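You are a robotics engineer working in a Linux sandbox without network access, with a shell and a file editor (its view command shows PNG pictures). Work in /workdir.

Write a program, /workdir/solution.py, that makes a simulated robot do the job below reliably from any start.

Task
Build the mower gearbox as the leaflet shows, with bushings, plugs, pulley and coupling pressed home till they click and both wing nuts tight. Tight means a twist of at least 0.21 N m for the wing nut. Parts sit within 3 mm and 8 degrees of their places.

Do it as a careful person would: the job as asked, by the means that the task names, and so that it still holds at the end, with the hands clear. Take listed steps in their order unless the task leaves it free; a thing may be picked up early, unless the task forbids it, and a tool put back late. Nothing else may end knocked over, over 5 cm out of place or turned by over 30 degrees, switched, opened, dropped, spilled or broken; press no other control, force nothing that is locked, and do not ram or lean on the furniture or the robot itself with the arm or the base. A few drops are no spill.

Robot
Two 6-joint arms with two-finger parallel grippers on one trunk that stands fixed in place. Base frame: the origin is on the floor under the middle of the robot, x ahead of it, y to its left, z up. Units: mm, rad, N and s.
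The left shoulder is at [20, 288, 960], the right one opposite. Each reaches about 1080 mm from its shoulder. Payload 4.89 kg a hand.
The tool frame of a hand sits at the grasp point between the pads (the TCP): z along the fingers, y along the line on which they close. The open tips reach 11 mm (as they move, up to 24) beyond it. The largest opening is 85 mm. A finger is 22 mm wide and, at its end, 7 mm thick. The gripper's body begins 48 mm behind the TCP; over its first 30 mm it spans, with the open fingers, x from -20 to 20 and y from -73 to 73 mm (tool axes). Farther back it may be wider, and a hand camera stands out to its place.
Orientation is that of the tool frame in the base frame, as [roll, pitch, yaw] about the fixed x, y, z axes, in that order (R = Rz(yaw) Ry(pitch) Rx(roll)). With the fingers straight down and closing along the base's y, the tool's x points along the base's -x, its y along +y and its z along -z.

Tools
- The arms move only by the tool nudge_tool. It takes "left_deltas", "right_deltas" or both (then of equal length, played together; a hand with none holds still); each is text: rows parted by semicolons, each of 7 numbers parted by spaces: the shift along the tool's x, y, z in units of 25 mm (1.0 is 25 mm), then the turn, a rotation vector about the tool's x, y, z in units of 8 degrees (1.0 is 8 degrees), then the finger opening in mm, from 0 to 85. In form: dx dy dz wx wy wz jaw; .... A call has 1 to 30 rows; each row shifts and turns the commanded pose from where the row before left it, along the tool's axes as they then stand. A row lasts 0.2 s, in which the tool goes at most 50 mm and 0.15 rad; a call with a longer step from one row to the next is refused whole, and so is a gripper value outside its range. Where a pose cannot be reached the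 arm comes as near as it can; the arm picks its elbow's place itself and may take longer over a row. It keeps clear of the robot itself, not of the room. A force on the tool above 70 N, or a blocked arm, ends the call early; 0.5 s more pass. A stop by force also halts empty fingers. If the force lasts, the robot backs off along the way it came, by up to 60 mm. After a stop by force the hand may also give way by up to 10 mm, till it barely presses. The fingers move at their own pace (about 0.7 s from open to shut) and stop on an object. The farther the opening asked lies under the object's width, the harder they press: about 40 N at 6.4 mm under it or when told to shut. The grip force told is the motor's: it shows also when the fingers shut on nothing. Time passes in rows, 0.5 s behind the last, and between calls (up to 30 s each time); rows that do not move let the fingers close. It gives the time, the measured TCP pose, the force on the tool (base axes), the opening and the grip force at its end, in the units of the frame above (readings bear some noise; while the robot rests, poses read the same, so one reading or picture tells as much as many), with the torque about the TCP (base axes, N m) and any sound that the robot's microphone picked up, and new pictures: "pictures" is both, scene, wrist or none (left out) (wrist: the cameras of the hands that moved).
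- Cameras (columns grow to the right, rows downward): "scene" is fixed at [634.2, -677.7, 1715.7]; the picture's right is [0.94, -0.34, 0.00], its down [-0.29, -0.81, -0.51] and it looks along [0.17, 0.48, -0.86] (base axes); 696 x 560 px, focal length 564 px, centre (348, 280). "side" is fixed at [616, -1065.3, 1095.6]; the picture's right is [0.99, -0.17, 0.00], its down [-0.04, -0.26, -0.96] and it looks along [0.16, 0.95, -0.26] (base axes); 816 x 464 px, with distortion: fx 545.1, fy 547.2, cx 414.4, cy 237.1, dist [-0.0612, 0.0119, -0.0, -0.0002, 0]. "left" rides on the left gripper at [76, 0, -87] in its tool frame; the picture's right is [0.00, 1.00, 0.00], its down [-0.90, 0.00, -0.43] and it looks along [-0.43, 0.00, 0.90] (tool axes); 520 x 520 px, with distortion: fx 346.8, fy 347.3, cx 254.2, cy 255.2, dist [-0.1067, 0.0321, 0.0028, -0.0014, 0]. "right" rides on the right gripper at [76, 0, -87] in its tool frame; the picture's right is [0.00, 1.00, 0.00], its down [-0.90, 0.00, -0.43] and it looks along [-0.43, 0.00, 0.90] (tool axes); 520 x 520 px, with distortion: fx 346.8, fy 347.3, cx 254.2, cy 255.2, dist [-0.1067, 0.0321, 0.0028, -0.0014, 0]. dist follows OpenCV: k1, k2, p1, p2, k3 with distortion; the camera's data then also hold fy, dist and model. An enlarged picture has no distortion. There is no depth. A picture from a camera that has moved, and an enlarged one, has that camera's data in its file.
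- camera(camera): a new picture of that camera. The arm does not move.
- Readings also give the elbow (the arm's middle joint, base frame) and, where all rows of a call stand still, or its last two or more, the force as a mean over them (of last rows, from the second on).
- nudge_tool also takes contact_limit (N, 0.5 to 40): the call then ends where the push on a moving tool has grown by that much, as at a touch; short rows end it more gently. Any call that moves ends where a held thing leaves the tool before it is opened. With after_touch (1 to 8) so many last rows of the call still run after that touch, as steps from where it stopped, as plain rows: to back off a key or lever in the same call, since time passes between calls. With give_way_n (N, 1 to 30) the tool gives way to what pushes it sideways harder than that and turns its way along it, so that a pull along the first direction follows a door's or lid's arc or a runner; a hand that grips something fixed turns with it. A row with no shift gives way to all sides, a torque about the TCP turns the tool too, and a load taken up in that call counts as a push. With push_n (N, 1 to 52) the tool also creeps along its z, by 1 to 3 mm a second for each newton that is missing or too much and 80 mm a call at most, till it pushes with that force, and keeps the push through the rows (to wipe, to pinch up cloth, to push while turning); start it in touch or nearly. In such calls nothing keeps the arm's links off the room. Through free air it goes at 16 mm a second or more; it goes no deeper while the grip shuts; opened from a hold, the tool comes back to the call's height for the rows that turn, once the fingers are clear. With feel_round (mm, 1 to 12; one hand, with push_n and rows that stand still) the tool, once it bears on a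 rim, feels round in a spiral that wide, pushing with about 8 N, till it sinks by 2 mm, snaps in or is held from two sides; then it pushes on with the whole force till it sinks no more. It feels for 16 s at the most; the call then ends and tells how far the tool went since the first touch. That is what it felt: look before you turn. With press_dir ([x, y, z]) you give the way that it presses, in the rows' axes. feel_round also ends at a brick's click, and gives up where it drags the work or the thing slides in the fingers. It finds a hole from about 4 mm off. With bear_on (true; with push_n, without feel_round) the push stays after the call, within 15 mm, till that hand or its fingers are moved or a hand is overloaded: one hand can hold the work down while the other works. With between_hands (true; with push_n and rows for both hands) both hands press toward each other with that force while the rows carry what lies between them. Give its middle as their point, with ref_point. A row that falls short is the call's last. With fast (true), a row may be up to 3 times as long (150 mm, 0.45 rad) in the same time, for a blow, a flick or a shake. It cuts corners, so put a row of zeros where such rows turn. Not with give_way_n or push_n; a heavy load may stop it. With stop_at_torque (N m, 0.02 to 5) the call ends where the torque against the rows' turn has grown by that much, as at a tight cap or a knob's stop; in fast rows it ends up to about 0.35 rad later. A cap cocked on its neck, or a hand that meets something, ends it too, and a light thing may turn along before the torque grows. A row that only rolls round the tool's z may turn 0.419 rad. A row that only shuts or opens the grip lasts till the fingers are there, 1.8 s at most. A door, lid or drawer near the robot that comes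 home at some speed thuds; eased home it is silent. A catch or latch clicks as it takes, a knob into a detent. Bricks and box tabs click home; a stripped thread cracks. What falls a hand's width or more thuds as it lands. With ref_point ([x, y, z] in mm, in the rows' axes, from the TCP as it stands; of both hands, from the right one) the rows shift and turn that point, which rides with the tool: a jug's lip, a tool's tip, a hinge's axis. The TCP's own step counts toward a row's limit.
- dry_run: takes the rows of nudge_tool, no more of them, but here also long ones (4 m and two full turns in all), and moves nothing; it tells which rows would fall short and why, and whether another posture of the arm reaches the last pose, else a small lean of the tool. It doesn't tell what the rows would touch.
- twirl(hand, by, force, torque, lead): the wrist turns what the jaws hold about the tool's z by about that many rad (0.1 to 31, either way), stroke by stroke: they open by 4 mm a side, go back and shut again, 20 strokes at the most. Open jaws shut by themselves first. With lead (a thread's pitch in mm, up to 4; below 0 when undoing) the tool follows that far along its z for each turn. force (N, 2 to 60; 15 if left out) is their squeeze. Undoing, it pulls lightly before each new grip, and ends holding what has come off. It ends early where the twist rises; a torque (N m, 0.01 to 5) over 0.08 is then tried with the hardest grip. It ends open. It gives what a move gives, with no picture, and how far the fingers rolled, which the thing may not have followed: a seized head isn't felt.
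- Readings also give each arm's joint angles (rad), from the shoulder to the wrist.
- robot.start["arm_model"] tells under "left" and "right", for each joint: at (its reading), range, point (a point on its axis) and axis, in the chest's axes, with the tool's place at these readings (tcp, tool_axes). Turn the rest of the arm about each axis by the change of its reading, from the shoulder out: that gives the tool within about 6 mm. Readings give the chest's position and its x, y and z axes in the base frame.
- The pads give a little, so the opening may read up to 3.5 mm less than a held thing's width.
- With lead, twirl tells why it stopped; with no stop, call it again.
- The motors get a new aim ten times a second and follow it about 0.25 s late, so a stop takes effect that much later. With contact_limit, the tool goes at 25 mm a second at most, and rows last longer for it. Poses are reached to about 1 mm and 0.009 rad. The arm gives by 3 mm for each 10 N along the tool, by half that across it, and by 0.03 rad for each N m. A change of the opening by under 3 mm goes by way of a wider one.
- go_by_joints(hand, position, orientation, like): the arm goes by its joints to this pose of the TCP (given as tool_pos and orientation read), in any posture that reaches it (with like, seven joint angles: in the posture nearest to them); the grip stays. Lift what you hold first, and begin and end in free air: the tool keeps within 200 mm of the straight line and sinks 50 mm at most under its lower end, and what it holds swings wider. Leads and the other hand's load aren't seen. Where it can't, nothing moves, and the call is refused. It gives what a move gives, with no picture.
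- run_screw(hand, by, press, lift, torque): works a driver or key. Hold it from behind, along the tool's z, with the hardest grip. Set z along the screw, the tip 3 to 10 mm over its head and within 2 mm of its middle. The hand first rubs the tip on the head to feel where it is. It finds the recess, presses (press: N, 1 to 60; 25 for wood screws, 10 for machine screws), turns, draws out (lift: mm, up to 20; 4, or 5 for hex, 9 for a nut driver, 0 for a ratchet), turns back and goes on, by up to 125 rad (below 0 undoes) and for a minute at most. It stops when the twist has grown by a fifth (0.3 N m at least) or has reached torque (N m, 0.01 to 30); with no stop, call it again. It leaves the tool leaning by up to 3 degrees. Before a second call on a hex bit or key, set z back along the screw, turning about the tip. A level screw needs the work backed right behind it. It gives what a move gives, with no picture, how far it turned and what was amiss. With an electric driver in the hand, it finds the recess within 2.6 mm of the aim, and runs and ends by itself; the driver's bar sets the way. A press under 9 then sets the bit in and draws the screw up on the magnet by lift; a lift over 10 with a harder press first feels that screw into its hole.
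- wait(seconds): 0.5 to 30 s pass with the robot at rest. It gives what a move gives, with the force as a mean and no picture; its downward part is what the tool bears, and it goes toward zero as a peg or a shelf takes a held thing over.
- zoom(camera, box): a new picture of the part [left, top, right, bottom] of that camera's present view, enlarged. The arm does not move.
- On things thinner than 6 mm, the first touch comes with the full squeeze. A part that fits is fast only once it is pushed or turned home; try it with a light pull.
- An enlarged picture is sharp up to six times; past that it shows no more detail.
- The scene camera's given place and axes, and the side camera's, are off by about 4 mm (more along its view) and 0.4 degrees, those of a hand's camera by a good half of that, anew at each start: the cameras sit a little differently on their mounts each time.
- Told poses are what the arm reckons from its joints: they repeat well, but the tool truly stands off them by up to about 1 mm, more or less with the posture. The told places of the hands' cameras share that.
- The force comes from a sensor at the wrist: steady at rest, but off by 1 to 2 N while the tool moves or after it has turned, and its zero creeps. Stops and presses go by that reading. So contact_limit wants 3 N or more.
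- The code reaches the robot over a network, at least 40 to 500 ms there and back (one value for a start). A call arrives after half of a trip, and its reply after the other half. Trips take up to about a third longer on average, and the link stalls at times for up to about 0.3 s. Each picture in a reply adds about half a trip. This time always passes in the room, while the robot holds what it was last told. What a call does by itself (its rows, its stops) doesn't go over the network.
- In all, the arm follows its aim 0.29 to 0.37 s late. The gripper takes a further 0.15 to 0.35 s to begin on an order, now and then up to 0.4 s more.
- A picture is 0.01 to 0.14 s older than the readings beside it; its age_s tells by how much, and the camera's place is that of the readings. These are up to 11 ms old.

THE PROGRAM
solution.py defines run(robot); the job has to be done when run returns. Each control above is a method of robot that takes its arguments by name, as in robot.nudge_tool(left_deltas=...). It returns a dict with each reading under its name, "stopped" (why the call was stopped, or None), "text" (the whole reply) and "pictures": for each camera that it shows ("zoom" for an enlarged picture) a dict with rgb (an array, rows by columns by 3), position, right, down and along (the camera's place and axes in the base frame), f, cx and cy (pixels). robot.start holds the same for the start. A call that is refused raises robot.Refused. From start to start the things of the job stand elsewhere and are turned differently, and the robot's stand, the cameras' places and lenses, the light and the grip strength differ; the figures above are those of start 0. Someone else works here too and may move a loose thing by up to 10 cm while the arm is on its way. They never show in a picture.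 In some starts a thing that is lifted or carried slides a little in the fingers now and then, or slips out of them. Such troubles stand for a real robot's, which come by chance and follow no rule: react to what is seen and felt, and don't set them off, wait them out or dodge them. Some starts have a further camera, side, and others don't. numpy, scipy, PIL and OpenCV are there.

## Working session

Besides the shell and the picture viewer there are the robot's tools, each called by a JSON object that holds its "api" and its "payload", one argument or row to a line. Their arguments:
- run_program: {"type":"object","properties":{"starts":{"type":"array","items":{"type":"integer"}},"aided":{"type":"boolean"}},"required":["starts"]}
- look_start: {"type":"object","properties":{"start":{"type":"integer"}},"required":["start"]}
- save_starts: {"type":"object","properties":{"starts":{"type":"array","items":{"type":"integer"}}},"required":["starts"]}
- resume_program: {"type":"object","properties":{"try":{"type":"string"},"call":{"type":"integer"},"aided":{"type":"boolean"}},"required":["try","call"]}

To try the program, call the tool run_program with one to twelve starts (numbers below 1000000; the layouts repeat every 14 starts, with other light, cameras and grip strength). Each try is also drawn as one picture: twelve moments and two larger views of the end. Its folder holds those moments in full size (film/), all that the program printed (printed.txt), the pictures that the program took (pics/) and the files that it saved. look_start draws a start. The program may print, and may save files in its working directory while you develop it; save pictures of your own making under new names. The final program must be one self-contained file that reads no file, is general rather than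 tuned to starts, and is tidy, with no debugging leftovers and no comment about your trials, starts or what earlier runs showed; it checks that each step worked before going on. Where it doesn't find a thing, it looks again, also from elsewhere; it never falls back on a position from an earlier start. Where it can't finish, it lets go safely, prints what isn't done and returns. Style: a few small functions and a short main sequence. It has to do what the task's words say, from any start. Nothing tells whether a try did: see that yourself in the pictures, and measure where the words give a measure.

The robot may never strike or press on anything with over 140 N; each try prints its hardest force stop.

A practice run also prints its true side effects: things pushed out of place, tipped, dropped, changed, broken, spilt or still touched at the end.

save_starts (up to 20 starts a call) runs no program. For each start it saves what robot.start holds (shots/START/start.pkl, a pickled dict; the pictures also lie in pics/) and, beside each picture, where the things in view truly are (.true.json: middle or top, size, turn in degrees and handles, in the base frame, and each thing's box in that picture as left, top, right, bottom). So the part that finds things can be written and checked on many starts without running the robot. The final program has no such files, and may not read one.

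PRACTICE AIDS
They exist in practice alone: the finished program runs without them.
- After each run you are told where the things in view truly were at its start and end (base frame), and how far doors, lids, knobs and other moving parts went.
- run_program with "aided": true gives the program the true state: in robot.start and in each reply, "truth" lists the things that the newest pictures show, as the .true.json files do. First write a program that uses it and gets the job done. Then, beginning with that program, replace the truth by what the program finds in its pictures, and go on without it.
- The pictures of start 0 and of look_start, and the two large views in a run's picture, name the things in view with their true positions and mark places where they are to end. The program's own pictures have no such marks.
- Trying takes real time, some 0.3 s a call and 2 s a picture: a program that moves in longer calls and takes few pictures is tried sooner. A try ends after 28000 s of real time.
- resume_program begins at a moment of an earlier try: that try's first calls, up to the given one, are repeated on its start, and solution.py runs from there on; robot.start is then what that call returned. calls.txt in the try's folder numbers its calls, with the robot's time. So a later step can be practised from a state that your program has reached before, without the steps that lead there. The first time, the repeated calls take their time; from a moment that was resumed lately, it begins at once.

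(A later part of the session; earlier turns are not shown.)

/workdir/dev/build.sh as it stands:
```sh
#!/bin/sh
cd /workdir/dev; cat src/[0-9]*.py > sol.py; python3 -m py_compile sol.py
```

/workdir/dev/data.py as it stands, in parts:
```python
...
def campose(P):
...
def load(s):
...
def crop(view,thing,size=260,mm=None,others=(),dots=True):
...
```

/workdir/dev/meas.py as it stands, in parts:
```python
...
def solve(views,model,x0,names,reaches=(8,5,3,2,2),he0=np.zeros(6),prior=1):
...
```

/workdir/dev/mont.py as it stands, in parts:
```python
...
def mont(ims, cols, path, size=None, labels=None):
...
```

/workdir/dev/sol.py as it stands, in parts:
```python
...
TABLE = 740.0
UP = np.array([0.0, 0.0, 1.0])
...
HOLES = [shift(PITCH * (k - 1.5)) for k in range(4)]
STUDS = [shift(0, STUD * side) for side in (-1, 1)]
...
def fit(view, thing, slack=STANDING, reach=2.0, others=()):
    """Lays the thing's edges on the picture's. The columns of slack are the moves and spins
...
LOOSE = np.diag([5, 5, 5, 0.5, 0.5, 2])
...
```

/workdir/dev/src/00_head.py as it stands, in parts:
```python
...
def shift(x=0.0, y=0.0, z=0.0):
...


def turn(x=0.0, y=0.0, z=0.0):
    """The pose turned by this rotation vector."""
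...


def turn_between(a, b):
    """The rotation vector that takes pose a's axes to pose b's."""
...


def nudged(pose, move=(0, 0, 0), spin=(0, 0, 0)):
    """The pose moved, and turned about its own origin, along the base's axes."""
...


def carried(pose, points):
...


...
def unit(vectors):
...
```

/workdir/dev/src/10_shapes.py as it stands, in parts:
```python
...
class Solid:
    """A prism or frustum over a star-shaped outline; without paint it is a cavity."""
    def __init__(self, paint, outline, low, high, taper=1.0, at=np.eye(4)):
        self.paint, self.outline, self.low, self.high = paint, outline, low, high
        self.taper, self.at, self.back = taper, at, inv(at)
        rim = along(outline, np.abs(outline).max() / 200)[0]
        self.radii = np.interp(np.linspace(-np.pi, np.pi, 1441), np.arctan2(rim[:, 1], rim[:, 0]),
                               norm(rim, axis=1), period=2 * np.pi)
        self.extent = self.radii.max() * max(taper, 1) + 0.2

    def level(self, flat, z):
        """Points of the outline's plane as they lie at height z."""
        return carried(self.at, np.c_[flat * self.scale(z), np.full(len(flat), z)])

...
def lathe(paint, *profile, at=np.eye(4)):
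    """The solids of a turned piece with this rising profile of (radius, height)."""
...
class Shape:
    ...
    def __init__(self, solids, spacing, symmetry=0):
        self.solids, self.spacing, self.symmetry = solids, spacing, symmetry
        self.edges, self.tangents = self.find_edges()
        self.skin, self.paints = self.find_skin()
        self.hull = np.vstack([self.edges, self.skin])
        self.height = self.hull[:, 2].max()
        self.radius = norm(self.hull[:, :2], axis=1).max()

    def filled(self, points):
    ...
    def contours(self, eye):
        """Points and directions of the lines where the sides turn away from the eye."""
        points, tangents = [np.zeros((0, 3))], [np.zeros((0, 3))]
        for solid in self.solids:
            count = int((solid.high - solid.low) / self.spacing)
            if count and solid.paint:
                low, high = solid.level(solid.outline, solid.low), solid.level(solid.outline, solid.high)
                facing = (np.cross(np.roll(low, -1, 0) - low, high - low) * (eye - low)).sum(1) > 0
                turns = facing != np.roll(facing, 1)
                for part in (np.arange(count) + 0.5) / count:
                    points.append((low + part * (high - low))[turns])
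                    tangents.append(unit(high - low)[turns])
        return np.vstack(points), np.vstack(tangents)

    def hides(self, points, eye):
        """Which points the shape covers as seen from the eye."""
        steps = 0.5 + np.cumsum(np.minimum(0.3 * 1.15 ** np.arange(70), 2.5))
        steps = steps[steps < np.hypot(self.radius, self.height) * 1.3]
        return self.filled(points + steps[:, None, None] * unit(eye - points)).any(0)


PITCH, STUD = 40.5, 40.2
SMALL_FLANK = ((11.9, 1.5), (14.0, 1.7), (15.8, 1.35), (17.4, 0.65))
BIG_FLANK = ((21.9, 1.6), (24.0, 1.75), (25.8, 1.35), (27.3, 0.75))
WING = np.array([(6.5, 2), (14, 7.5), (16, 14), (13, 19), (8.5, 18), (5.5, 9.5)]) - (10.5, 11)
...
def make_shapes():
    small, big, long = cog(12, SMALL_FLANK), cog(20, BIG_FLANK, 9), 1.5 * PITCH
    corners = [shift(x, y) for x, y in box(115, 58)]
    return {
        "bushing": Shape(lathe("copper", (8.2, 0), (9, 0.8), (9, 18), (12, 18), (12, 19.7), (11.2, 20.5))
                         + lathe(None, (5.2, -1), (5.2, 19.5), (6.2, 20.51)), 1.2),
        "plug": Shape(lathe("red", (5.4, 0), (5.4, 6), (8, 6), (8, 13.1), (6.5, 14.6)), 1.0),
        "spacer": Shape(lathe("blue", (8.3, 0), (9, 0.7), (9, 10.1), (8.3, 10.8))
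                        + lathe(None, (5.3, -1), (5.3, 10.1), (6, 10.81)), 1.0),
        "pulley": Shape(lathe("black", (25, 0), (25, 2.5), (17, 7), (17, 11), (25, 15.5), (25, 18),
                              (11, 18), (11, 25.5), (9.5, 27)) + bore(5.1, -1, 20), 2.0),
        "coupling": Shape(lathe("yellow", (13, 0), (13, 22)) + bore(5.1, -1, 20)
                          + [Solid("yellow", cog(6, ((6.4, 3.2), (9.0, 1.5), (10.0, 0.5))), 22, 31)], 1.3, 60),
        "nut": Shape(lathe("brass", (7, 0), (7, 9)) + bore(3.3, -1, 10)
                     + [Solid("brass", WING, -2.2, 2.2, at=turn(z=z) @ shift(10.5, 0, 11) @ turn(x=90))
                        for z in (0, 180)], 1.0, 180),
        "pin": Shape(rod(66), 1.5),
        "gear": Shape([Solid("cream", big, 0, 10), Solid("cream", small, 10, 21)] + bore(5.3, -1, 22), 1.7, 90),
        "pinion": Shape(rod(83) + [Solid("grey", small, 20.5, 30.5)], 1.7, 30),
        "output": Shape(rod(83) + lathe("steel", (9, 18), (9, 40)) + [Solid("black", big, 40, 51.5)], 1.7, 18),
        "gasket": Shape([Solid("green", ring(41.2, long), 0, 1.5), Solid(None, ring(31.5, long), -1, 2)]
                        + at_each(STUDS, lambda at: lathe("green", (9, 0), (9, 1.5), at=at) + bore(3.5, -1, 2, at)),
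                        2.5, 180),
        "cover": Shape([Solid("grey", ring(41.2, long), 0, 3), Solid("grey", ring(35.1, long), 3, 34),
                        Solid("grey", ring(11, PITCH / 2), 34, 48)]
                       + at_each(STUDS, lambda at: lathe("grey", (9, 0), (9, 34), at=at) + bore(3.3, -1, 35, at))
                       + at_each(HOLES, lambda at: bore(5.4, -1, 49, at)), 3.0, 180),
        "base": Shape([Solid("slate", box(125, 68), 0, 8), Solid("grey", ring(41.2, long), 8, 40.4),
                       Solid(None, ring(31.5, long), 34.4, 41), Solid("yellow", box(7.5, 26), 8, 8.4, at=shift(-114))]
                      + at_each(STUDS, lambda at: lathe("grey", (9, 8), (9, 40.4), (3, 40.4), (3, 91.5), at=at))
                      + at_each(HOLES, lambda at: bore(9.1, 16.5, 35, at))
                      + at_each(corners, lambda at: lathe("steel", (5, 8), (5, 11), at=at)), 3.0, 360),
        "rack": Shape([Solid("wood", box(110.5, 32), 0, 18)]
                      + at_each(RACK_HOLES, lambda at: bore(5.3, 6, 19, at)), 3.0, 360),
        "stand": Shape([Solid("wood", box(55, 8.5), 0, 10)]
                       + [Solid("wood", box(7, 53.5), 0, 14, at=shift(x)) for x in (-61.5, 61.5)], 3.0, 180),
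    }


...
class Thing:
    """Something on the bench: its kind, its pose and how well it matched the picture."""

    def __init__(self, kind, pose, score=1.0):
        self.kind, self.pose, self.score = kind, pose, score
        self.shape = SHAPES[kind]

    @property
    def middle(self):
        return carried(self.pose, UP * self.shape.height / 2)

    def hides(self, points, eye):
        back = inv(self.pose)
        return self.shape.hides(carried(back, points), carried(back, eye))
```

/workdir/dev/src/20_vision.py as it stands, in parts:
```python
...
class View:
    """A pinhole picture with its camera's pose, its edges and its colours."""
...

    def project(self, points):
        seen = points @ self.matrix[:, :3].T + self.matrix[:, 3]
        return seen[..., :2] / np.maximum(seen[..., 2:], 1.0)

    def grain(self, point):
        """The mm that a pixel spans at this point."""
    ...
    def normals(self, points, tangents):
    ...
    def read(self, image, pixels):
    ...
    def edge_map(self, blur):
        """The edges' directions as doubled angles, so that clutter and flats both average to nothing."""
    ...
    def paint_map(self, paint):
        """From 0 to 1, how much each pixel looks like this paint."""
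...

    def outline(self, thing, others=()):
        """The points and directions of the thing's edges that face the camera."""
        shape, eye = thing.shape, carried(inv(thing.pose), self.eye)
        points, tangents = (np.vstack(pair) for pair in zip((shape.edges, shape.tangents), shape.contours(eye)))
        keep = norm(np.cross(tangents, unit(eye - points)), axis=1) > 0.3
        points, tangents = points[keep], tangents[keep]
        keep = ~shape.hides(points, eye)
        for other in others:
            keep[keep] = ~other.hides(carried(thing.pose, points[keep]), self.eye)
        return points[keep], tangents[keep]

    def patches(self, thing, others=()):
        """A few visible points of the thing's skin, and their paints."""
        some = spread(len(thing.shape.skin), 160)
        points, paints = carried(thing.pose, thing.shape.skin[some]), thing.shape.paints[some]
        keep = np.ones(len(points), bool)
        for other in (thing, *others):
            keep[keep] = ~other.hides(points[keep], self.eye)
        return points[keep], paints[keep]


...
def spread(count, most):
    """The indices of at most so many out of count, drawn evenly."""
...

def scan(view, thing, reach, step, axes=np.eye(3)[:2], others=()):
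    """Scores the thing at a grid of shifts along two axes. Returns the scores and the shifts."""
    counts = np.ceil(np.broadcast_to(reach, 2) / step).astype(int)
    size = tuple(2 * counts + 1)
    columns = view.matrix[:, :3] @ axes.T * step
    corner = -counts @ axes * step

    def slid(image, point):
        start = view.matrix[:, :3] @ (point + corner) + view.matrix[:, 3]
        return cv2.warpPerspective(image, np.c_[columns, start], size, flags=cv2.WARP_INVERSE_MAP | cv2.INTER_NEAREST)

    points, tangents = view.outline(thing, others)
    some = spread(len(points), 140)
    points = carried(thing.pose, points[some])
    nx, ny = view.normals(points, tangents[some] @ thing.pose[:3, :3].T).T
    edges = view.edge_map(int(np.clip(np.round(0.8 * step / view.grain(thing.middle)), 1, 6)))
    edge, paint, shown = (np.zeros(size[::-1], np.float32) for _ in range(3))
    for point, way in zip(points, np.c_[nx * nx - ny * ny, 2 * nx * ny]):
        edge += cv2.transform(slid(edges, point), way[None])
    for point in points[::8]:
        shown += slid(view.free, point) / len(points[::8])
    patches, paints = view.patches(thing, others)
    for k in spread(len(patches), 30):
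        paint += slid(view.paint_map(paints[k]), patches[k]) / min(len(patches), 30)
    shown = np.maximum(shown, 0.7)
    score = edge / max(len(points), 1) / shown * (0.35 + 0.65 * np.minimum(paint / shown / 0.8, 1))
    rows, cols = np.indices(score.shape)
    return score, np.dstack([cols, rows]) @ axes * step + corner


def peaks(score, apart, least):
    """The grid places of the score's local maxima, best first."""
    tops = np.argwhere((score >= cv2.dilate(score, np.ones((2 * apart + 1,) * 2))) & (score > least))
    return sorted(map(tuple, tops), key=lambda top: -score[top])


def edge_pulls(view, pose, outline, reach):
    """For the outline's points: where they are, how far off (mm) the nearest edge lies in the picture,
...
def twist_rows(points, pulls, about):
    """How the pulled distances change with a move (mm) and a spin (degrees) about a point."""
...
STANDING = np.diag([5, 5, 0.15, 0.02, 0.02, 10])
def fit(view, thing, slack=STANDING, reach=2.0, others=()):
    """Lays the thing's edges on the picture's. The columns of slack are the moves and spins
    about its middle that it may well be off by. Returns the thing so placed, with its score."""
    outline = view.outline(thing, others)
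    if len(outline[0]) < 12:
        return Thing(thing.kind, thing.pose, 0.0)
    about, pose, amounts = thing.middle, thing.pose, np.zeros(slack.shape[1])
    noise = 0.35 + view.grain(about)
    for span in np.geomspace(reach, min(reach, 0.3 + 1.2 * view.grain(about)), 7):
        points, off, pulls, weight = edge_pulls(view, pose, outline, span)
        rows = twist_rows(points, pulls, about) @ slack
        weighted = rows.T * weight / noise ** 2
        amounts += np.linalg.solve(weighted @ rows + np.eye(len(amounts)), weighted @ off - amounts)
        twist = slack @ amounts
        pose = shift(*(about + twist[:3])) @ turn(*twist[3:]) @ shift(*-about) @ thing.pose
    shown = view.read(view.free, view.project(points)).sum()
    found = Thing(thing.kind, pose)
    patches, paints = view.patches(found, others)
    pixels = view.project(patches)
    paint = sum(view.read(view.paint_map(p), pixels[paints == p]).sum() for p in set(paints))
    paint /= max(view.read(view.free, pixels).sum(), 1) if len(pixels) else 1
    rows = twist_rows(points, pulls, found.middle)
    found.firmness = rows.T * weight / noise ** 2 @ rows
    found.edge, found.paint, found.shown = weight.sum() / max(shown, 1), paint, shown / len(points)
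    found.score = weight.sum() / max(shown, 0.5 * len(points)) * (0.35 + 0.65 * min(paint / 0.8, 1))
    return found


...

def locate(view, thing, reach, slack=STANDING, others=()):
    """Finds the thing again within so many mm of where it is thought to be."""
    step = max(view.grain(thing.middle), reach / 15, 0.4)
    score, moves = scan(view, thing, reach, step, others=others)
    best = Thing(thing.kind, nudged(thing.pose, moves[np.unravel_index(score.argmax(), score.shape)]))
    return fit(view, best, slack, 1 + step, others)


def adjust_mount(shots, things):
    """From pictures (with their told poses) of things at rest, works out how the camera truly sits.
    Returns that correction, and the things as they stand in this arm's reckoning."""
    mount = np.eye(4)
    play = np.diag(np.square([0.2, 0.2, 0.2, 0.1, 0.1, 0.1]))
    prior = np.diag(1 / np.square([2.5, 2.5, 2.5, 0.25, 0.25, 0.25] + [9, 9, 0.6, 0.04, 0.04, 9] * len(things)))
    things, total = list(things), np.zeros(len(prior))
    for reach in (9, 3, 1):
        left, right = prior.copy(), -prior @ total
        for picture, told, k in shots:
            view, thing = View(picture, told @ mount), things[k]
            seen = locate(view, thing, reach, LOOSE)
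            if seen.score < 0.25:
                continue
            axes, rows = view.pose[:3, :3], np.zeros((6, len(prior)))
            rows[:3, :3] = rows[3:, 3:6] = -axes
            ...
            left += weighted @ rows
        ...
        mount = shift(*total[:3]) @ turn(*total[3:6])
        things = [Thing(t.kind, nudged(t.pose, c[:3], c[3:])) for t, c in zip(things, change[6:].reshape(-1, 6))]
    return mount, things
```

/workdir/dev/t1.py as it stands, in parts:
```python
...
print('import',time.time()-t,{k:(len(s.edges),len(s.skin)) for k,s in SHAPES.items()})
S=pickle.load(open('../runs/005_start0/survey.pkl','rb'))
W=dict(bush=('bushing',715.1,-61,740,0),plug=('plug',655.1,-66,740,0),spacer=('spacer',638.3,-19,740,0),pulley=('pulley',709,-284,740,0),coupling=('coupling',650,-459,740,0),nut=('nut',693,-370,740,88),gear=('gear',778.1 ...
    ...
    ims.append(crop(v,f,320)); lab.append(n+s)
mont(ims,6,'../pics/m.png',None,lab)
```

```bash
cd /workdir/dev; cat > t2.py <<'E'
from data import *
import time,sys
from scipy.optimize import least_squares
C=pickle.load(open('../runs/006_start0/cal.pkl','rb'))
S=pickle.load(open('../runs/005_start0/survey.pkl','rb'))
base=Thing('base',shift(831,-102,740)@turn(z=-90))
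shots=[(d['P'],campose(d['P']),0) for d in C[8:13]]+[(S[k],campose(S[k]),0) for k in ('mid_top','H1_top','H4_top','mid_obl','H1_obl','H4_obl')]
t=time.time(); M,(b,)=adjust_mount(shots,[base]); print(time.time()-t, M[:3,3],turn_between(np.eye(4),M), b.pose[:3,3],turn_between(turn(z=-90),b.pose))
for P,T,k in shots:
    f=fit(View(P,T@M),b,LOOSE,1); print(f.pose[:3,3]-b.pose[:3,3],turn_between(b.pose,f.pose),'%.2f'%f.score)
pickle.dump(M,open('M0.pkl','wb'))
def rings(kind,T,views,others=(),stad=False):
    th=Thing(kind,T)
    for it,span in enumerate((2,1.2,.8,.6)):
        R=[];O=[];Wt=[];G=[];D=[]
        for v in views:
            o=v.outline(th,others); pts,off,pull,w=edge_pulls(v,th.pose,o,span)
            w=w/(0.2+v.grain(th.middle))**2
            R.append(twist_rows(pts,pull,th.middle)[:,[0,1,5]]);O.append(off);Wt.append(w)
            loc=o[0].copy(); 
            if stad: 
                n=np.c_[o[1][:,1],-o[1][:,0],0*o[1][:,0]]
                r=np.hypot(np.maximum(abs(loc[:,0])-60.75,0),loc[:,1])
                for c,tag in [(h[:2,3],100) for h in HOLES]+[(h[:2,3],200) for h in STUDS]:
                    d=norm(loc[:,:2]-c,axis=1); m=(d<9.3)&(abs((unit(loc[:,:2]-c)*o[1][:,:2]).sum(1))<.2); r[m]=tag+d[m]
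            else: n=unit(loc*[1,1,0]); r=norm(loc[:,:2],axis=1)
            side=abs(o[1][:,2])>.3
            G+=[(round(a*2)/2 if not stad else round(a),-1 if s else round(z,1)) for a,z,s in zip(r,loc[:,2],side)]
            D.append(np.c_[(pull*(n@th.pose[:3,:3].T)).sum(1),pull[:,2]])
        R,O,Wt,D=map(np.concatenate,(R,O,Wt,D))
        if it<3:
            x=np.linalg.solve(R.T*Wt@R+np.eye(3)*.1,R.T*Wt@O); th=Thing(kind,nudged(th.pose,(x[0],x[1],0),(0,0,x[2])))
    keys=sorted({g for g in G if G.count(g)>14},key=lambda g:g[::-1]); A=np.zeros((len(O),2*len(keys)))
    for i,g in enumerate(G):
        if g in keys: A[i,2*keys.index(g):2*keys.index(g)+2]=D[i]*(1,g[1]>=0)
    A=np.c_[A,R]; pr=np.r_[np.tile([4,4],len(keys)),.1,.1,.1]
    x=np.linalg.solve(A.T*Wt@A+np.diag(pr),A.T*Wt@O)
    print(kind,th.pose[:3,3],x[-3:],' '.join('(%g,%g):%+.2f,%+.2f[%.1f]'%(*g,x[2*i],x[2*i+1],np.mean([w>0.5 for w,h in zip(Wt,G) if h==g])) for i,g in enumerate(keys)))
    return [crop(v,th,380,others=others) for v in views[-1:]]
W=dict(bush=('bushing',715.1,-61,740,0),plug=('plug',655.1,-66,740,0),spacer=('spacer',638.3,-19,740,0),pulley=('pulley',709,-284,740,0),coupling=('coupling',650,-459,740,0),nut=('nut',693,-370,740,88),gear=('gear',778.1,-400.7,740,22),pin=('pin',914.3,-431,746,0),out=('output',957.1,-370,740,139),pinion=('pinion',964.1,-25,740,-145))
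ims=[]
for n,(kind,x,y,z,yaw) in W.items():
    vs=[View(S[n+s],campose(S[n+s])@M) for s in ('_top','_obl')]
    if kind=='pinion': vs=vs[1:]
    ims+=rings(kind,shift(x,y,z)@turn(z=yaw),vs)
ims+=rings('base',b.pose,[View(P,T@M) for P,T,k in shots[::-1]],stad=True)
mont(ims,4,'../pics/m.png')
E
python3 t2.py
```

```text
8.758365392684937 [ 0.95 -1.46  0.25] [-0.28 -0.21 -0.11] [ 829.49 -100.57  739.19] [ 0.03 -0.06 -0.04]
[ 0.15 -0.04  0.04] [ 0.27 -0.3   0.09] 0.78
[ 0.14 -0.04  0.04] [-0.13 -0.28 -0.05] 0.80
[-0.67 -0.04  0.16] [0.04 0.17 0.03] 0.65
[ 0.94  1.4  -1.11] [ 0.29 -0.47  0.21] 0.70
[ 0.39 -0.25  0.12] [-0.06 -0.05 -0.05] 0.70
[0.03 0.04 0.24] [ 0.05 -0.05  0.01] 0.81
[-0.18 -0.1  -0.3 ] [0.37 0.01 0.01] 0.67
[0.11 0.01 0.06] [-0.19 -0.02 -0.04] 0.77
[-0.09 -0.07  0.09] [-0.03  0.13 -0.1 ] 0.69
[-0.57  0.04 -0.12] [0.1  0.19 0.18] 0.65
[-0.36 -0.01  0.1 ] [-0.07  0.14 -0.19] 0.63
bushing [715.03 -61.52 740.  ] [-0.02 -0.01 -0.46] (9,-1):-0.09,+0.00[1.0] (5,0):-0.05,+0.00[1.0] (8,0):+0.13,-0.07[1.0] (9,0.8):-0.19,-0.39[1.0] (12,18):-0.21,+0.00[1.0] (5,19.5):-0.07,+0.16[1.0] (12,19.5):-0.01,+0.20[1.0] (12,19.7):-0.02,+0.02[1.0] (6,20.5):-0.14,+0.14[1.0] (11,20.5):-0.09,+0.15[1.0]
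plug [655.68 -66.69 740.  ] [ 0.08  0.   -0.06] (5.5,0):-0.17,-0.25[0.9] (8,6):+0.03,-0.26[0.9] (8,13.1):-0.02,-0.25[1.0] (6.5,14.6):+0.02,-0.26[1.0]
spacer [638.22 -19.76 740.  ] [ 0.03 -0.03 -0.39] (9,-1):-0.12,+0.00[1.0] (5.5,0):-0.03,-0.02[1.0] (8.5,0):+0.08,-0.08[0.9] (9,0.7):-0.16,-0.39[0.8] (5.5,10.1):-0.01,+0.00[1.0] (9,10.1):-0.01,+0.02[1.0] (6,10.8):-0.13,-0.00[1.0] (8.5,10.8):+0.09,-0.04[1.0]
pulley [ 708.5  -284.49  740.  ] [ 0.18  0.01 -0.06] (25,0):-0.05,-0.32[1.0] (25,2.5):+0.00,-0.30[0.9] (17,7):+0.08,-0.30[0.9] (25,15.5):-0.01,-0.30[1.0] (11,18):-0.03,-0.25[1.0] (25,18):+0.03,-0.33[1.0] (11,25.5):+0.03,-0.33[1.0] (9.5,27):+0.01,-0.33[0.9]
coupling [ 649.71 -459.22  740.  ] [ 0.02  0.01 -0.  ] (10,-1):-0.12,+0.00[1.0] (13,-1):-0.15,+0.00[1.0] (13,0):-0.15,-0.23[1.0] (13,22):-0.03,+0.07[1.0] (7.5,31):+0.05,-0.31[1.0] (8,31):+0.16,-0.30[1.0] (9.5,31):+0.15,-0.28[0.8] (10,31):+0.03,-0.33[0.9]
nut [ 692.81 -370.62  740.  ] [ 0.01 -0.01 -0.  ] (6.5,-1):+0.01,+0.00[1.0] (7,-1):+0.07,+0.00[0.8] (8,-1):+0.07,+0.00[1.0] (15,-1):-0.06,+0.00[1.0] (15.5,-1):-0.03,+0.00[1.0] (3.5,0):+0.03,-0.00[1.0] (7,0):+0.00,+0.10[1.0] (3.5,9):-0.08,-0.25[1.0] (7,9):+0.02,-0.21[0.9] (5.5,9.5):+0.01,-0.05[1.0] (16,14):+0.05,+0.04[1.0]
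gear [ 777.71 -400.7   740.  ] [ 0.05  0.   -0.01] (17.5,-1):-0.07,+0.00[1.0] (27.5,-1):-0.02,+0.00[0.9] (5.5,0):-0.06,-0.01[1.0] (22,10):-0.00,-0.16[0.8] (22.5,10):+0.01,-0.17[1.0] (23.5,10):+0.01,-0.16[1.0] (24,10):+0.32,-0.15[1.0] (24.5,10):+0.55,-0.20[1.0] (25.5,10):+0.42,-0.20[1.0] (26,10):+0.20,-0.19[1.0] (26.5,10):+0.21,-0.20[1.0] (27,10):+0.13,-0.18[1.0] (27.5,10):+0.04,-0.19[0.9] (5.5,21):-0.07,-0.21[1.0] (12,21):-0.05,-0.20[0.9] (12.5,21):+0.07,-0.18[1.0] (13,21):+0.08,-0.16[1.0] (14,21):+0.07,-0.20[1.0] (14.5,21):+0.33,-0.21[1.0] (15,21):+0.40,-0.20[1.0] (15.5,21):+0.31,-0.17[1.0] (16,21):+0.16,-0.22[1.0] (16.5,21):+0.15,-0.23[1.0] (17,21):+0.07,-0.19[0.9] (17.5,21):-0.04,-0.21[0.8]
pin [ 914.56 -431.26  746.  ] [-0.01  0.01  0.48] (5,-1):-0.05,+0.00[0.9] (5,1.5):-0.21,-0.07[0.7] (5,64.5):+0.01,-0.21[0.9] (3.5,66):+0.01,-0.20[0.9]
output [ 957.64 -370.28  740.  ] [-0.1  -0.04  0.01] (5,-1):-0.01,+0.00[0.8] (24,-1):+0.15,+0.00[0.9] (27.5,-1):+0.04,+0.00[0.9] (5,1.5):-0.04,+0.03[0.4] (9,18):-0.00,+0.04[0.3] (22,40):-0.26,+0.15[0.4] (27.5,40):-0.10,+0.10[0.3] (5,51.5):-0.02,+0.24[0.7] (22,51.5):+0.05,+0.28[0.6] (22.5,51.5):+0.00,+0.24[0.7] (23,51.5):+0.00,+0.23[0.7] (23.5,51.5):+0.00,+0.15[0.8] (24,51.5):+0.18,+0.30[0.9] (24.5,51.5):+0.38,+0.36[0.8] (25,51.5):+0.33,+0.08[0.9] (25.5,51.5):+0.27,+0.17[0.9] (26,51.5):+0.22,+0.26[1.0] (26.5,51.5):+0.22,+0.12[1.0] (27,51.5):+0.19,+0.23[0.6] (27.5,51.5):+0.14,+0.20[0.7] (5,81.5):+0.01,-0.13[1.0] (3.5,83):+0.02,-0.06[0.8]
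pinion [964.2  -25.59 740.  ] [ 0.01  0.   -0.01] (5,-1):-0.04,+0.00[0.9] (17.5,-1):-0.10,+0.00[1.0] (5,1.5):+0.05,-0.28[1.0] (12,30.5):-0.08,+0.00[0.8] (3.5,83):-0.01,+0.19[0.7]
base [ 829.51 -100.6   739.19] [-0.01 -0.01  0.01] (41,-1):+0.00,+0.00[0.5] (94,-1):+0.00,+0.00[0.0] (203,-1):+0.00,+0.00[0.6] (209,-1):+0.00,+0.00[0.7] (68,0):-0.20,-0.18[0.8] (69,0):-0.06,-0.17[0.4] (70,0):+0.01,-0.09[0.5] (41,8):-0.28,-0.33[0.4] (46,8):-0.31,+0.08[0.2] (47,8):-0.32,+0.09[0.4] (61,8):+0.25,+0.05[0.2] (62,8):+0.12,+0.10[0.1] (63,8):+0.16,+0.03[0.2] (64,8):+0.15,+0.11[0.3] (65,8):+0.10,+0.19[0.3] (66,8):+0.14,+0.14[0.3] (67,8):+0.12,+0.12[0.3] (68,8):+0.02,+0.33[0.6] (69,8):+0.06,+0.19[0.5] (70,8):+0.06,+0.22[0.4] (71,8):+0.05,+0.16[0.4] (72,8):+0.07,+0.20[0.4] (73,8):+0.03,+0.26[0.4] (74,8):+0.05,+0.19[0.3] (75,8):+0.07,+0.19[0.3] (76,8):+0.04,+0.21[0.4] (77,8):+0.08,+0.19[0.3] (78,8):+0.08,+0.20[0.3] (79,8):+0.02,+0.21[0.3] (80,8):+0.12,+0.10[0.3] (81,8):+0.04,+0.09[0.2] (82,8):+0.08,+0.04[0.3] (83,8):+0.09,+0.13[0.3] (84,8):+0.06,+0.04[0.2] (85,8):+0.08,+0.12[0.3] (86,8):+0.04,+0.11[0.3] (87,8):+0.09,+0.01[0.3] (88,8):+0.08,+0.10[0.3] (89,8):+0.09,+0.00[0.3] (90,8):+0.05,+0.20[0.2] (91,8):+0.08,+0.12[0.2] (92,8):+0.05,+0.19[0.2] (93,8):+0.03,+0.07[0.1] (209,8):+0.11,+0.16[0.3] (74,11):-0.01,+0.04[0.3] (75,11):-0.09,-0.01[0.3] (77,11):-0.05,-0.09[0.3] (78,11):+0.04,-0.08[0.2] (79,11):-0.08,-0.01[0.3] (80,11):-0.05,+0.01[0.2] (81,11):-0.08,-0.11[0.2] (82,11):-0.05,+0.09[0.2] (83,11):+0.02,+0.06[0.1] (84,11):-0.14,+0.12[0.1] (109,16.5):+0.10,+0.17[0.7] (31,34.4):+0.09,-0.10[0.7] (109,34.4):+0.06,-0.03[0.8] (209,34.4):+0.02,-0.05[0.9] (31,40.4):+0.01,-0.11[0.7] (41,40.4):-0.05,-0.09[0.6] (203,40.4):-0.08,-0.06[0.8] (209,40.4):-0.03,-0.07[0.8] (203,91.5):-0.06,+0.04[0.3]
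```

View /workdir/pics/m.png

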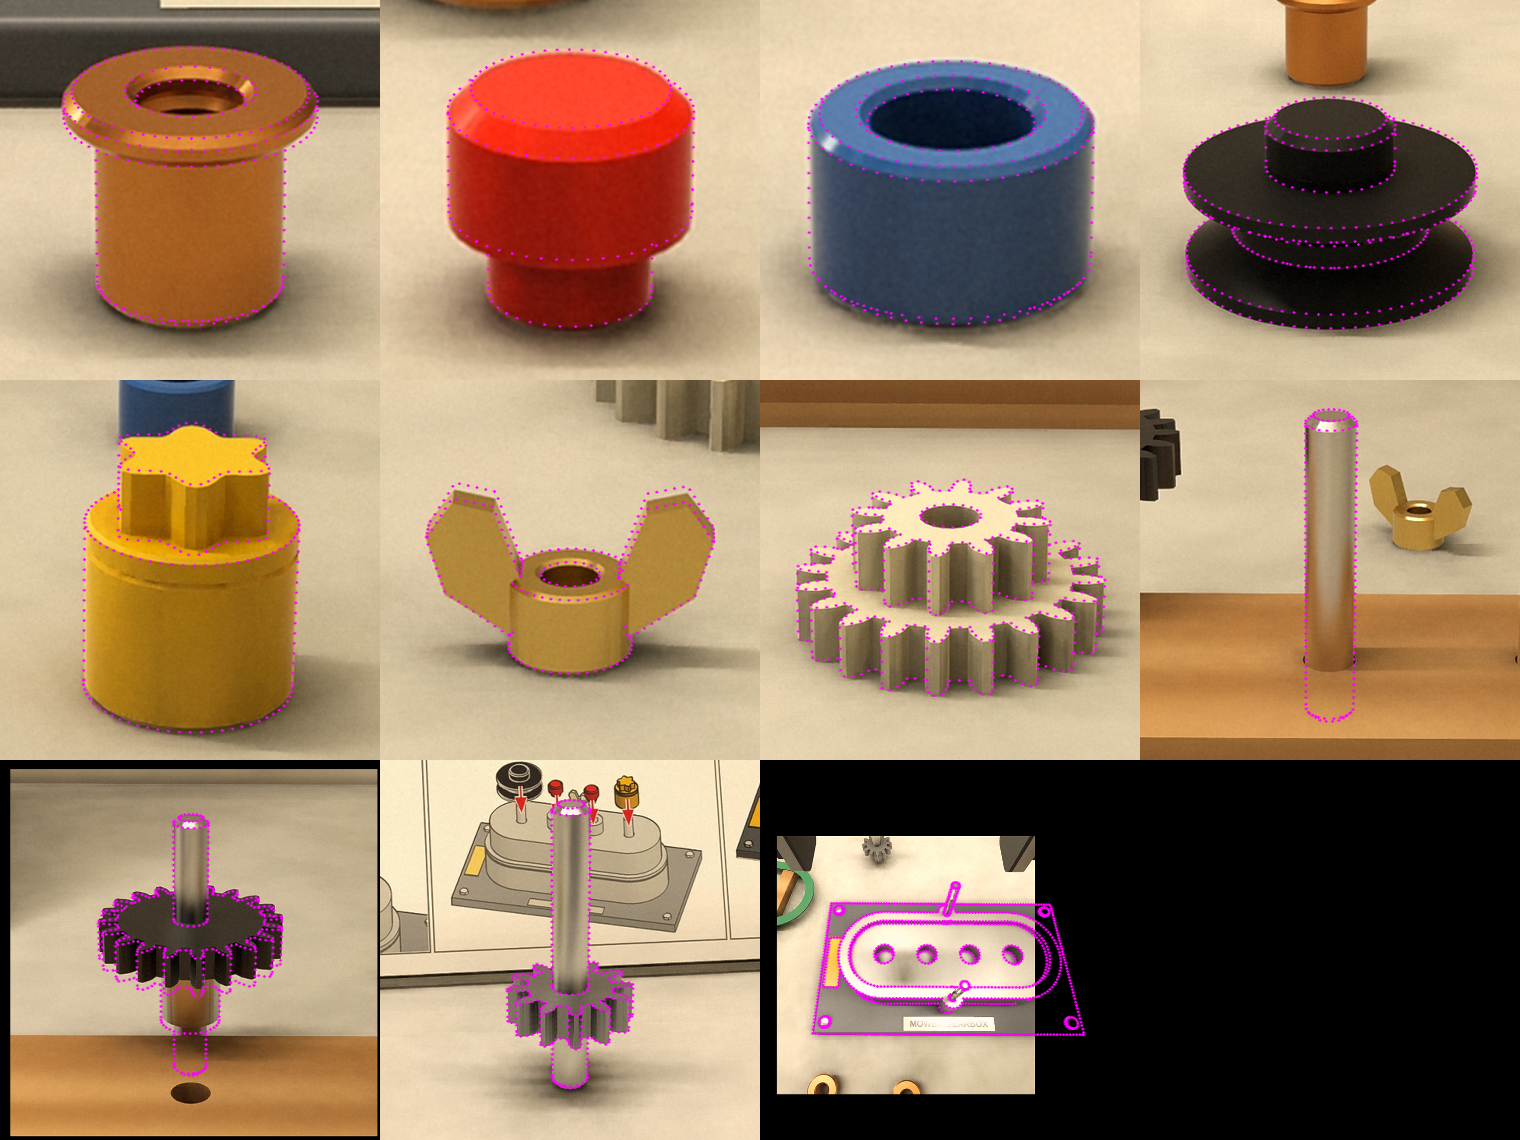

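```bash
cd /workdir/dev; python3 - <<'E'
s=open('src/10_shapes.py').read()
def rep(a,b):
    global s
    assert a in s,a
    s=s.replace(a,b)
rep('''(8.2, 0), (9, 0.8), (9, 18), (12, 18), (12, 19.7), (11.2, 20.5))
                         + lathe(None, (5.2, -1), (5.2, 19.5), (6.2, 20.51))''','''(8.2, 0), (8.9, 0.7), (8.9, 18), (11.2, 18), (12, 18.8), (12, 20.2), (11.2, 21))
                         + lathe(None, (5.15, -1), (5.15, 20), (6.1, 21.01))''')
rep('''(8.3, 0), (9, 0.7), (9, 10.1), (8.3, 10.8))
                        + lathe(None, (5.3, -1), (5.3, 10.1), (6, 10.81))''','''(8.4, 0), (8.95, 0.6), (8.95, 10.4), (8.4, 11))
                        + lathe(None, (5.3, -1), (5.3, 10.4), (5.9, 11.01))''')
rep('small, 20.5, 30.5','small, 21, 31')
rep('(9, 18), (9, 40)) + [Solid("black", big, 40, 51.5)]','(9, 21), (9, 42)) + [Solid("black", big, 42, 52)]')
rep('((11.9, 1.5), (14.0, 1.7), (15.8, 1.35), (17.4, 0.65))','((11.9, 1.5), (14.4, 1.75), (15.8, 1.4), (17.4, 0.65))')
rep('((21.9, 1.6), (24.0, 1.75), (25.8, 1.35), (27.3, 0.75))','((21.9, 1.6), (24.4, 1.8), (25.8, 1.45), (27.35, 0.8))')
s=s.replace('40.4','40').replace('34.4','34').replace('91.5','91').replace('16.5, 35','16, 35')
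rep('''        steps = 0.5 + np.cumsum(np.minimum(0.3 * 1.15 ** np.arange(70), 2.5))
        steps = steps[steps < np.hypot(self.radius, self.height) * 1.3]
        return self.filled(points + steps[:, None, None] * unit(eye - points)).any(0)
''','''        ways = unit(eye - points)
        low, high = self.hull.min(0), self.hull.max(0)
        crossings = (np.stack([low, high])[:, None] - points) / (ways + 1e-9)
        enter, leave = np.maximum(crossings.min(0).max(1), 0), crossings.max(0).min(1)
        hidden = np.zeros(len(points), bool)
        for steps in (np.array([0.6, 1.1, 1.8, 3.0]), np.arange(4.5, 120, 2.0)):
            depth = enter + steps[:, None]
            step, ray = np.nonzero((depth < leave) & ~hidden)
            hidden[ray[self.filled(points[ray] + depth[step, ray, None] * ways[ray])]] = True
        return hidden
''')
rep("        low, high = self.hull.min(0), self.hull.max(0)\n        crossings = (np.stack([low, high])[:, None] - points)","        crossings = (self.bounds[:, None] - points)")
rep("        self.height = self.hull[:, 2].max()\n","        self.bounds = np.stack([self.hull.min(0), self.hull.max(0)])\n        self.height = self.bounds[1, 2]\n")
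rep('''                facing = (np.cross(np.roll(low, -1, 0) - low, high - low) * (eye - low)).sum(1) > 0
                turns = facing != np.roll(facing, 1)
                for part in (np.arange(count) + 0.5) / count:
                    points.append((low + part * (high - low))[turns])
                    tangents.append(unit(high - low)[turns])
''','''                facing = (solid.normals * (eye - solid.foot)).sum(1) > 0
                turns = facing != np.roll(facing, 1)
                parts = (np.arange(count)[:, None, None] + 0.5) / count
                points.append((solid.foot[turns] + parts * solid.rise[turns]).reshape(-1, 3))
                tangents.append(np.tile(unit(solid.rise[turns]), (count, 1)))
''')
rep("                low, high = solid.level(solid.outline, solid.low), solid.level(solid.outline, solid.high)\n","")
rep("        self.extent = self.radii.max() * max(taper, 1) + 0.2\n","""        self.extent = self.radii.max() * max(taper, 1) + 0.2
        self.foot = self.level(outline, low)
        self.rise = self.level(outline, high) - self.foot
        self.normals = np.cross(np.roll(self.foot, -1, 0) - self.foot, self.rise)
""")
open('src/10_shapes.py','w').write(s)
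s=open('src/20_vision.py').read()
rep('''    def outline(self, thing, others=()):
        """The points and directions of the thing's edges that face the camera."""''','''    def outline(self, thing, others=(), most=2000):
        """The points and directions, in its own frame, of the thing's edges that face the camera."""''')
rep('''        keep = norm(np.cross(tangents, unit(eye - points)), axis=1) > 0.3
''','''        keep = np.flatnonzero(np.abs((tangents * unit(eye - points)).sum(1)) < 0.95)
        keep = keep[spread(len(keep), most)]
''')
rep('''    def patches(self, thing, others=()):''','''    def patches(self, thing, others=(), most=200):''')
rep("spread(len(thing.shape.skin), 160)","spread(len(thing.shape.skin), most)")
rep('''    points, tangents = view.outline(thing, others)
    some = spread(len(points), 140)
    points = carried(thing.pose, points[some])
    nx, ny = view.normals(points, tangents[some] @ thing.pose[:3, :3].T).T
''','''    points, tangents = view.outline(thing, others, 200)
    points = carried(thing.pose, points)
    nx, ny = view.normals(points, tangents @ thing.pose[:3, :3].T).T
''')
rep('''    patches, paints = view.patches(thing, others)
    for k in spread(len(patches), 30):
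        paint += slid(view.paint_map(paints[k]), patches[k]) / min(len(patches), 30)
''','''    patches, paints = view.patches(thing, others, 60)
    for patch, name in zip(patches, paints):
        paint += slid(view.paint_map(name), patch) / len(patches)
''')
rep('''def locate(view, thing, reach, slack=STANDING, others=()):
    """Finds the thing again within so many mm of where it is thought to be."""
    step = max(view.grain(thing.middle), reach / 15, 0.4)
    score, moves = scan(view, thing, reach, step, others=others)
    best = Thing(thing.kind, nudged(thing.pose, moves[np.unravel_index(score.argmax(), score.shape)]))
    return fit(view, best, slack, 1 + step, others)
''','''def candidates(view, thing, reach, step, swing, others=(), least=0.0):
    """The best matches for the thing shifted within reach and turned within swing, best first."""
    count = max(1, round(np.radians(swing) * thing.span / step))
    turns = [thing.moved(spin=UP * yaw) for yaw in (np.arange(count) - (count - 1) / 2) * 2 * swing / count]
    scans = [scan(view, turned, reach, step, others=others) for turned in turns]
    scores = np.stack([score for score, _ in scans])
    best, which = scores.max(0), scores.argmax(0)
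    return [turns[which[top]].moved(scans[0][1][top], score=best[top]) for top in peaks(best, 3, least)]


def locate(view, thing, reach, swing=0, slack=STANDING, others=()):
    """Finds the thing again within so many mm and degrees of where it is thought to be."""
    step = max(view.grain(thing.middle), reach / 15, thing.span / 45, 0.5)
    best = candidates(view, thing, reach, step, swing, others, -1)[0]
    return fit(view, best, slack, 1 + step, others)


def detect(view, thing, reach, step, most, others=()):
    """Things of this kind and stance, turned any way, within reach of this one's place."""
    rough = candidates(view, thing, reach, step, thing.period / 2, others, 0.12)[:most]
    swing = thing.period / 2 if thing.period <= 90 else np.degrees(1.5 * step / thing.span)
    return [(guess.score, locate(view, guess, 1.5 * step, swing, others=others)) for guess in rough]
''')
rep("seen = locate(view, thing, reach, LOOSE)","seen = locate(view, thing, reach, 0, LOOSE) if reach > 2 else fit(view, thing, LOOSE, reach)")
rep("(9, 3, 1)","(9, 2, 1)")
rep("things = [Thing(t.kind, nudged(t.pose, c[:3], c[3:])) for","things = [t.moved(c[:3], c[3:]) for")
rep("""        twist = slack @ amounts
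        pose = shift(*(about + twist[:3])) @ turn(*twist[3:]) @ shift(*-about) @ thing.pose
""","""        pose = thing.moved(*np.split(slack @ amounts, 2)).pose
""")
rep("""    outline = view.outline(thing, others)
    if len""","""    outline = view.outline(thing, others, 1200)
    if len""")
open('src/20_vision.py','w').write(s)
s=open('src/10_shapes.py').read()
rep('''    def hides(self, points, eye):
        back = inv(self.pose)''','''    @property
    def period(self):
        """The turn about the vertical after which it looks the same."""
        return self.shape.symmetry if abs(self.pose[2, 2]) > 0.995 else 360

    @property
    def span(self):
        """How far it reaches from the vertical through its middle."""
        return norm((self.points() - self.middle)[:, :2], axis=1).max()

    def points(self):
        return carried(self.pose, self.shape.hull)

    def moved(self, move=(0, 0, 0), spin=(0, 0, 0), score=None):
        """The thing moved, and turned about its middle."""
        pose = shift(*(self.middle + move)) @ turn(*spin) @ shift(*-self.middle) @ self.pose
        return Thing(self.kind, pose, self.score if score is None else score)

    def hides(self, points, eye):
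        back = inv(self.pose)''')
open('src/10_shapes.py','w').write(s)
E
./build.sh; cat > t3.py <<'E'
from data import *
import time,sys
def centre(v):
    d=v.pose[:3,2]; return v.eye+d*(TABLE-v.eye[2])/d[2]
out={}
for s in map(int,sys.argv[2:]):
    D=load(s); res=[]; t0=time.time()
    for i,d in enumerate(D['views']):
        if d['tag']!='cell': continue
        v=View(d['P'],d['T']); c=centre(v)
        for kind in 'bushing plug spacer pulley coupling nut gear pinion output'.split():
            for r,f in detect(v,Thing(kind,shift(*c)),(130,125),2.5,4):
                res.append((i,kind,f.pose,r,f.score,getattr(f,'edge',0),getattr(f,'paint',0),getattr(f,'shown',0)))
    print(s,time.time()-t0,len(res),flush=True); out[s]=res
pickle.dump(out,open(sys.argv[1],'wb'))
E
export OMP_NUM_THREADS=1 OPENBLAS_NUM_THREADS=1; python3 -m cProfile -s tottime t3.py /tmp/a.pkl 99 | head -30
```

```text
99 74.6906316280365 341
         15587241 function calls (15565024 primitive calls) in 76.305 seconds

   Ordered by: internal time

   ncalls  tottime  percall  cumtime  percall filename:lineno(function)
   444365   22.320    0.000   22.320    0.000 {warpPerspective}
   457015   10.214    0.000   13.889    0.000 _index_tricks_impl.py:344(__getitem__)
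   330877    8.120    0.000    8.120    0.000 {transform}
     2881    6.279    0.002   66.370    0.023 sol.py:429(scan)
   444365    4.643    0.000   40.414    0.000 sol.py:436(slid)
    48380    2.549    0.000    3.995    0.000 sol.py:123(holds)
    78408    1.925    0.000    1.925    0.000 {method 'reduce' of 'numpy.ufunc' objects}
     2387    1.196    0.001    4.742    0.002 sol.py:464(edge_pulls)
     6444    1.193    0.000    6.165    0.001 sol.py:209(hides)
  1846882    1.010    0.000    1.010    0.000 {built-in method numpy.array}
    13009    1.002    0.000    1.002    0.000 {remap}
  2906193    0.936    0.000    0.937    0.000 {built-in method builtins.isinstance}
    86608    0.892    0.000    0.892    0.000 sol.py:52(carried)
     7161    0.674    0.000    2.420    0.000 sol.py:475(<genexpr>)
  1921996    0.643    0.000    0.643    0.000 {method 'append' of 'list' objects}
      431    0.568    0.001    0.568    0.001 {built-in method numpy._core._multiarray_umath.interp}
    71273    0.513    0.000    1.303    0.000 sol.py:371(paint_map)
   470805    0.453    0.000    0.453    0.000 {method 'transpose' of 'numpy.ndarray' objects}
     3222    0.443    0.000    1.340    0.000 sol.py:196(contours)
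    49368    0.377    0.000    0.377    0.000 sol.py:120(scale)
    64981    0.349    0.000    0.349    0.000 {method 'nonzero' of 'numpy.ndarray' objects}
     6797    0.306    0.000    0.306    0.000 {Rodrigues}
   916608    0.268    0.000    0.268    0.000 fromnumeric.py:3523(ndim)
    13605    0.265    0.000    0.265    0.000 sol.py:339(project)
```

```bash
cd /workdir/dev; python3 - <<'E'
s=open('src/20_vision.py').read()
a=s.index('def scan('); b=s.index('def peaks(')
s=s[:a]+'''def scan(view, thing, moves, step, others=()):
    """Scores the thing at each of these moves, which lie a step apart. A few points weed out most of them."""
    points, tangents = view.outline(thing, others, 220)
    patches, paints = view.patches(thing, others, 60)
    if len(points) < 12 or not len(patches):
        return np.zeros(len(moves))
    points = carried(thing.pose, points)
    nx, ny = view.normals(points, tangents @ thing.pose[:3, :3].T).T
    ways = np.float32(np.c_[nx * nx - ny * ny, 2 * nx * ny])
    edges = view.edge_map(int(np.clip(np.round(0.8 * step / view.grain(thing.middle)), 1, 6)))

    def rate(moves, few):
        some, spots = spread(len(points), 2 * few), spread(len(patches), few)
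        pixels = view.project(points[some], moves)
        shown = np.maximum(view.read(view.free, pixels[::3]).mean(0), 0.7)
        edge = (view.read(edges, pixels) @ ways[some, :, None]).mean(0)[:, 0]
        return blend(edge / shown, view.paint_share(patches[spots], paints[spots], moves) / shown)

    score = np.zeros(len(moves))
    likely = np.argsort(-rate(moves, 10))[:len(moves) // 30 + 200] if len(moves) > 500 else slice(None)
    score[likely] = rate(moves[likely], 100)
    return score


def blend(edge, paint):
    return edge * (0.35 + 0.65 * np.minimum(paint / 0.8, 1))


def grid(reach, step, axes=np.eye(3)[:2]):
    """Moves along two axes, as rows and columns."""
    a, b = (np.arange(-n, n + 1) * step for n in np.ceil(np.broadcast_to(reach, 2) / step))
    return a[:, None, None] * axes[0] + b[:, None] * axes[1]


'''+s[b:]
def rep(a,b):
    global s
    assert a in s,a
    s=s.replace(a,b)
rep('''    def project(self, points):
        seen = points @ self.matrix[:, :3].T + self.matrix[:, 3]
        return seen[..., :2] / np.maximum(seen[..., 2:], 1.0)
''','''    def project(self, points, moves=None):
        """The points' pixels; with moves, a row of pixels for each point."""
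        seen = (points @ self.matrix[:, :3].T + self.matrix[:, 3]).T
        if moves is not None:
            seen = np.float32(seen)[:, :, None] + np.float32(self.matrix[:, :3] @ moves.T)[:, None]
        depth = np.maximum(seen[2], 1)
        return np.stack([seen[0] / depth, seen[1] / depth], -1)
''')
rep('''    def outline(self''','''    def paint_share(self, points, paints, moves=np.zeros((1, 3))):
        """For each move, the share of the points that show their paint."""
        pixels = self.project(points, moves)
        return sum(self.read(self.paint_map(p), pixels[paints == p]).sum(0) for p in set(paints)) / len(points)

    def outline(self''')
rep('''    scans = [scan(view, turned, reach, step, others=others) for turned in turns]
    scores = np.stack([score for score, _ in scans])
''','''    moves = grid(reach, step)
    scores = np.stack([scan(view, t, moves.reshape(-1, 3), step, others).reshape(moves.shape[:2]) for t in turns])
''')
rep("scans[0][1][top]","moves[top]")
rep('''    pixels = view.project(patches)
    paint = sum(view.read(view.paint_map(p), pixels[paints == p]).sum() for p in set(paints))
    paint /= max(view.read(view.free, pixels).sum(), 1) if len(pixels) else 1
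''','''    paint = view.paint_share(patches, paints)[0] / max(view.read(view.free, view.project(patches)).mean(), 0.1) if len(patches) else 0
''')
rep("weight.sum() / max(shown, 0.5 * len(points)) * (0.35 + 0.65 * min(paint / 0.8, 1))","blend(weight.sum() / max(shown, 0.5 * len(points)), paint)")
open('src/20_vision.py','w').write(s)
E
./build.sh; export OMP_NUM_THREADS=1 OPENBLAS_NUM_THREADS=1; (python3 t3.py /tmp/a.pkl 99 100 102 104 106 108 110 > /tmp/a.txt &  python3 t3.py /tmp/b.pkl 101 103 105 107 109 111; wait); cat /tmp/a.txt
cat > t4.py <<'E'
from data import *
R={**pickle.load(open('/tmp/a.pkl','rb')),**pickle.load(open('/tmp/b.pkl','rb'))}
import collections
T=collections.defaultdict(list);F=collections.defaultdict(list);U=collections.defaultdict(list);DD={}
for s,res in R.items():
    D=DD[s]=load(s)
    for th in D['things']:
        if th.kind in('pin','cover','gasket'): continue
        m=[r for r in res if r[1]==th.kind and norm(r[2][:2,3]-th.pose[:2,3])<7]
        if not m: print('MISS',s,th.kind,th.pose[:2,3]); continue
        b=max(m,key=lambda r:r[4]); T[th.kind].append((b[4],b[3],s,b))
    for r in res:
        if not any(r[1]==th.kind and norm(r[2][:2,3]-th.pose[:2,3])<7 for th in D['things']): F[r[1]].append((r[4],r[3],s,r))
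ims=[];lab=[]
def add(e,tag):
    d=DD[e[2]]['views'][e[3][0]]; ims.append(crop(View(d['P'],d['T']),Thing(e[3][1],e[3][2]),160)); lab.append('%s%.2f %.2f %d'%(tag,e[0],e[1],e[2]))
for k in 'bushing spacer gear pinion output nut plug pulley coupling'.split():
    t=sorted(T[k],key=lambda e:e[0]); f=sorted(F[k],key=lambda e:-e[0])
    if k in ('nut','plug','pulley','coupling'):
        g=[]
        for s in R:
            fs=[e for e in f if e[2]==s]; t.append(fs[0]); g+=[e for e in fs if norm(e[3][2][:2,3]-fs[0][3][2][:2,3])>7]
        f=sorted(g,key=lambda e:-e[0]); t.sort(key=lambda e:e[0])
    print(k,'true',np.array([e[0] for e in t[:5]]),'coarse',np.sort([e[1] for e in t])[:5],'false',np.array([e[0] for e in f[:6]]),np.sort([e[1] for e in f])[::-1][:6])
    for e in t[:5]: add(e,'T')
    for e in f[:6]: add(e,'F')
mont(ims,11,'../pics/m.png',None,lab)
E
python3 t4.py
```

```text
101 24.63821816444397 321
103 19.16949200630188 310
105 21.65878963470459 303
107 22.305898189544678 328
109 20.905062437057495 352
111 28.52175498008728 366
99 26.387404680252075 335
100 21.25592064857483 336
102 24.727110862731934 323
104 21.770468950271606 328
106 22.283692836761475 326
108 22.57060217857361 328
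110 25.179179668426514 322
MISS 106 gear [1097. -341.]
bushing true [0.46 0.49 0.49 0.56 0.58] coarse [0.26 0.39 0.39 0.42 0.48] false [0.25 0.23 0.23 0.23 0.22 0.22] [0.36 0.34 0.33 0.33 0.32 0.32]
spacer true [0.53 0.56 0.56 0.56 0.56] coarse [0.5  0.51 0.51 0.52 0.52] false [0.17 0.17 0.17 0.17 0.16 0.16] [0.24 0.24 0.24 0.23 0.23 0.23]
gear true [0.43 0.47 0.48 0.48 0.49] coarse [0.15 0.16 0.17 0.17 0.18] false [0.25 0.15 0.14 0.14 0.14 0.14] [0.2  0.19 0.19 0.19 0.19 0.19]
pinion true [0.48 0.5  0.52 0.56 0.58] coarse [0.14 0.19 0.21 0.21 0.21] false [0.43 0.42 0.42 0.42 0.4  0.38] [0.26 0.26 0.25 0.24 0.24 0.24]
output true [0.49 0.52 0.52 0.53 0.53] coarse [0.12 0.13 0.17 0.17 0.17] false [0.15 0.15 0.14 0.14 0.13 0.13] [0.16 0.16 0.15 0.15 0.15 0.15]
nut true [0.25 0.45 0.45 0.48 0.48] coarse [0.16 0.16 0.18 0.19 0.21] false [0.34 0.33 0.3  0.29 0.29 0.28] [0.36 0.35 0.35 0.34 0.33 0.33]
plug true [0.62 0.62 0.69 0.7  0.71] coarse [0.64 0.66 0.67 0.67 0.68] false [0.63 0.45 0.27 0.21 0.2  0.19] [0.56 0.44 0.26 0.25 0.25 0.25]
pulley true [0.65 0.66 0.7  0.72 0.72] coarse [0.6  0.69 0.69 0.69 0.7 ] false [0.25 0.25 0.24 0.24 0.24 0.23] [0.33 0.33 0.33 0.32 0.31 0.31]
coupling true [0.44 0.48 0.52 0.54 0.55] coarse [0.17 0.4  0.42 0.44 0.46] false [0.26 0.24 0.23 0.23 0.22 0.22] [0.3  0.3  0.3  0.29 0.29 0.28]
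```

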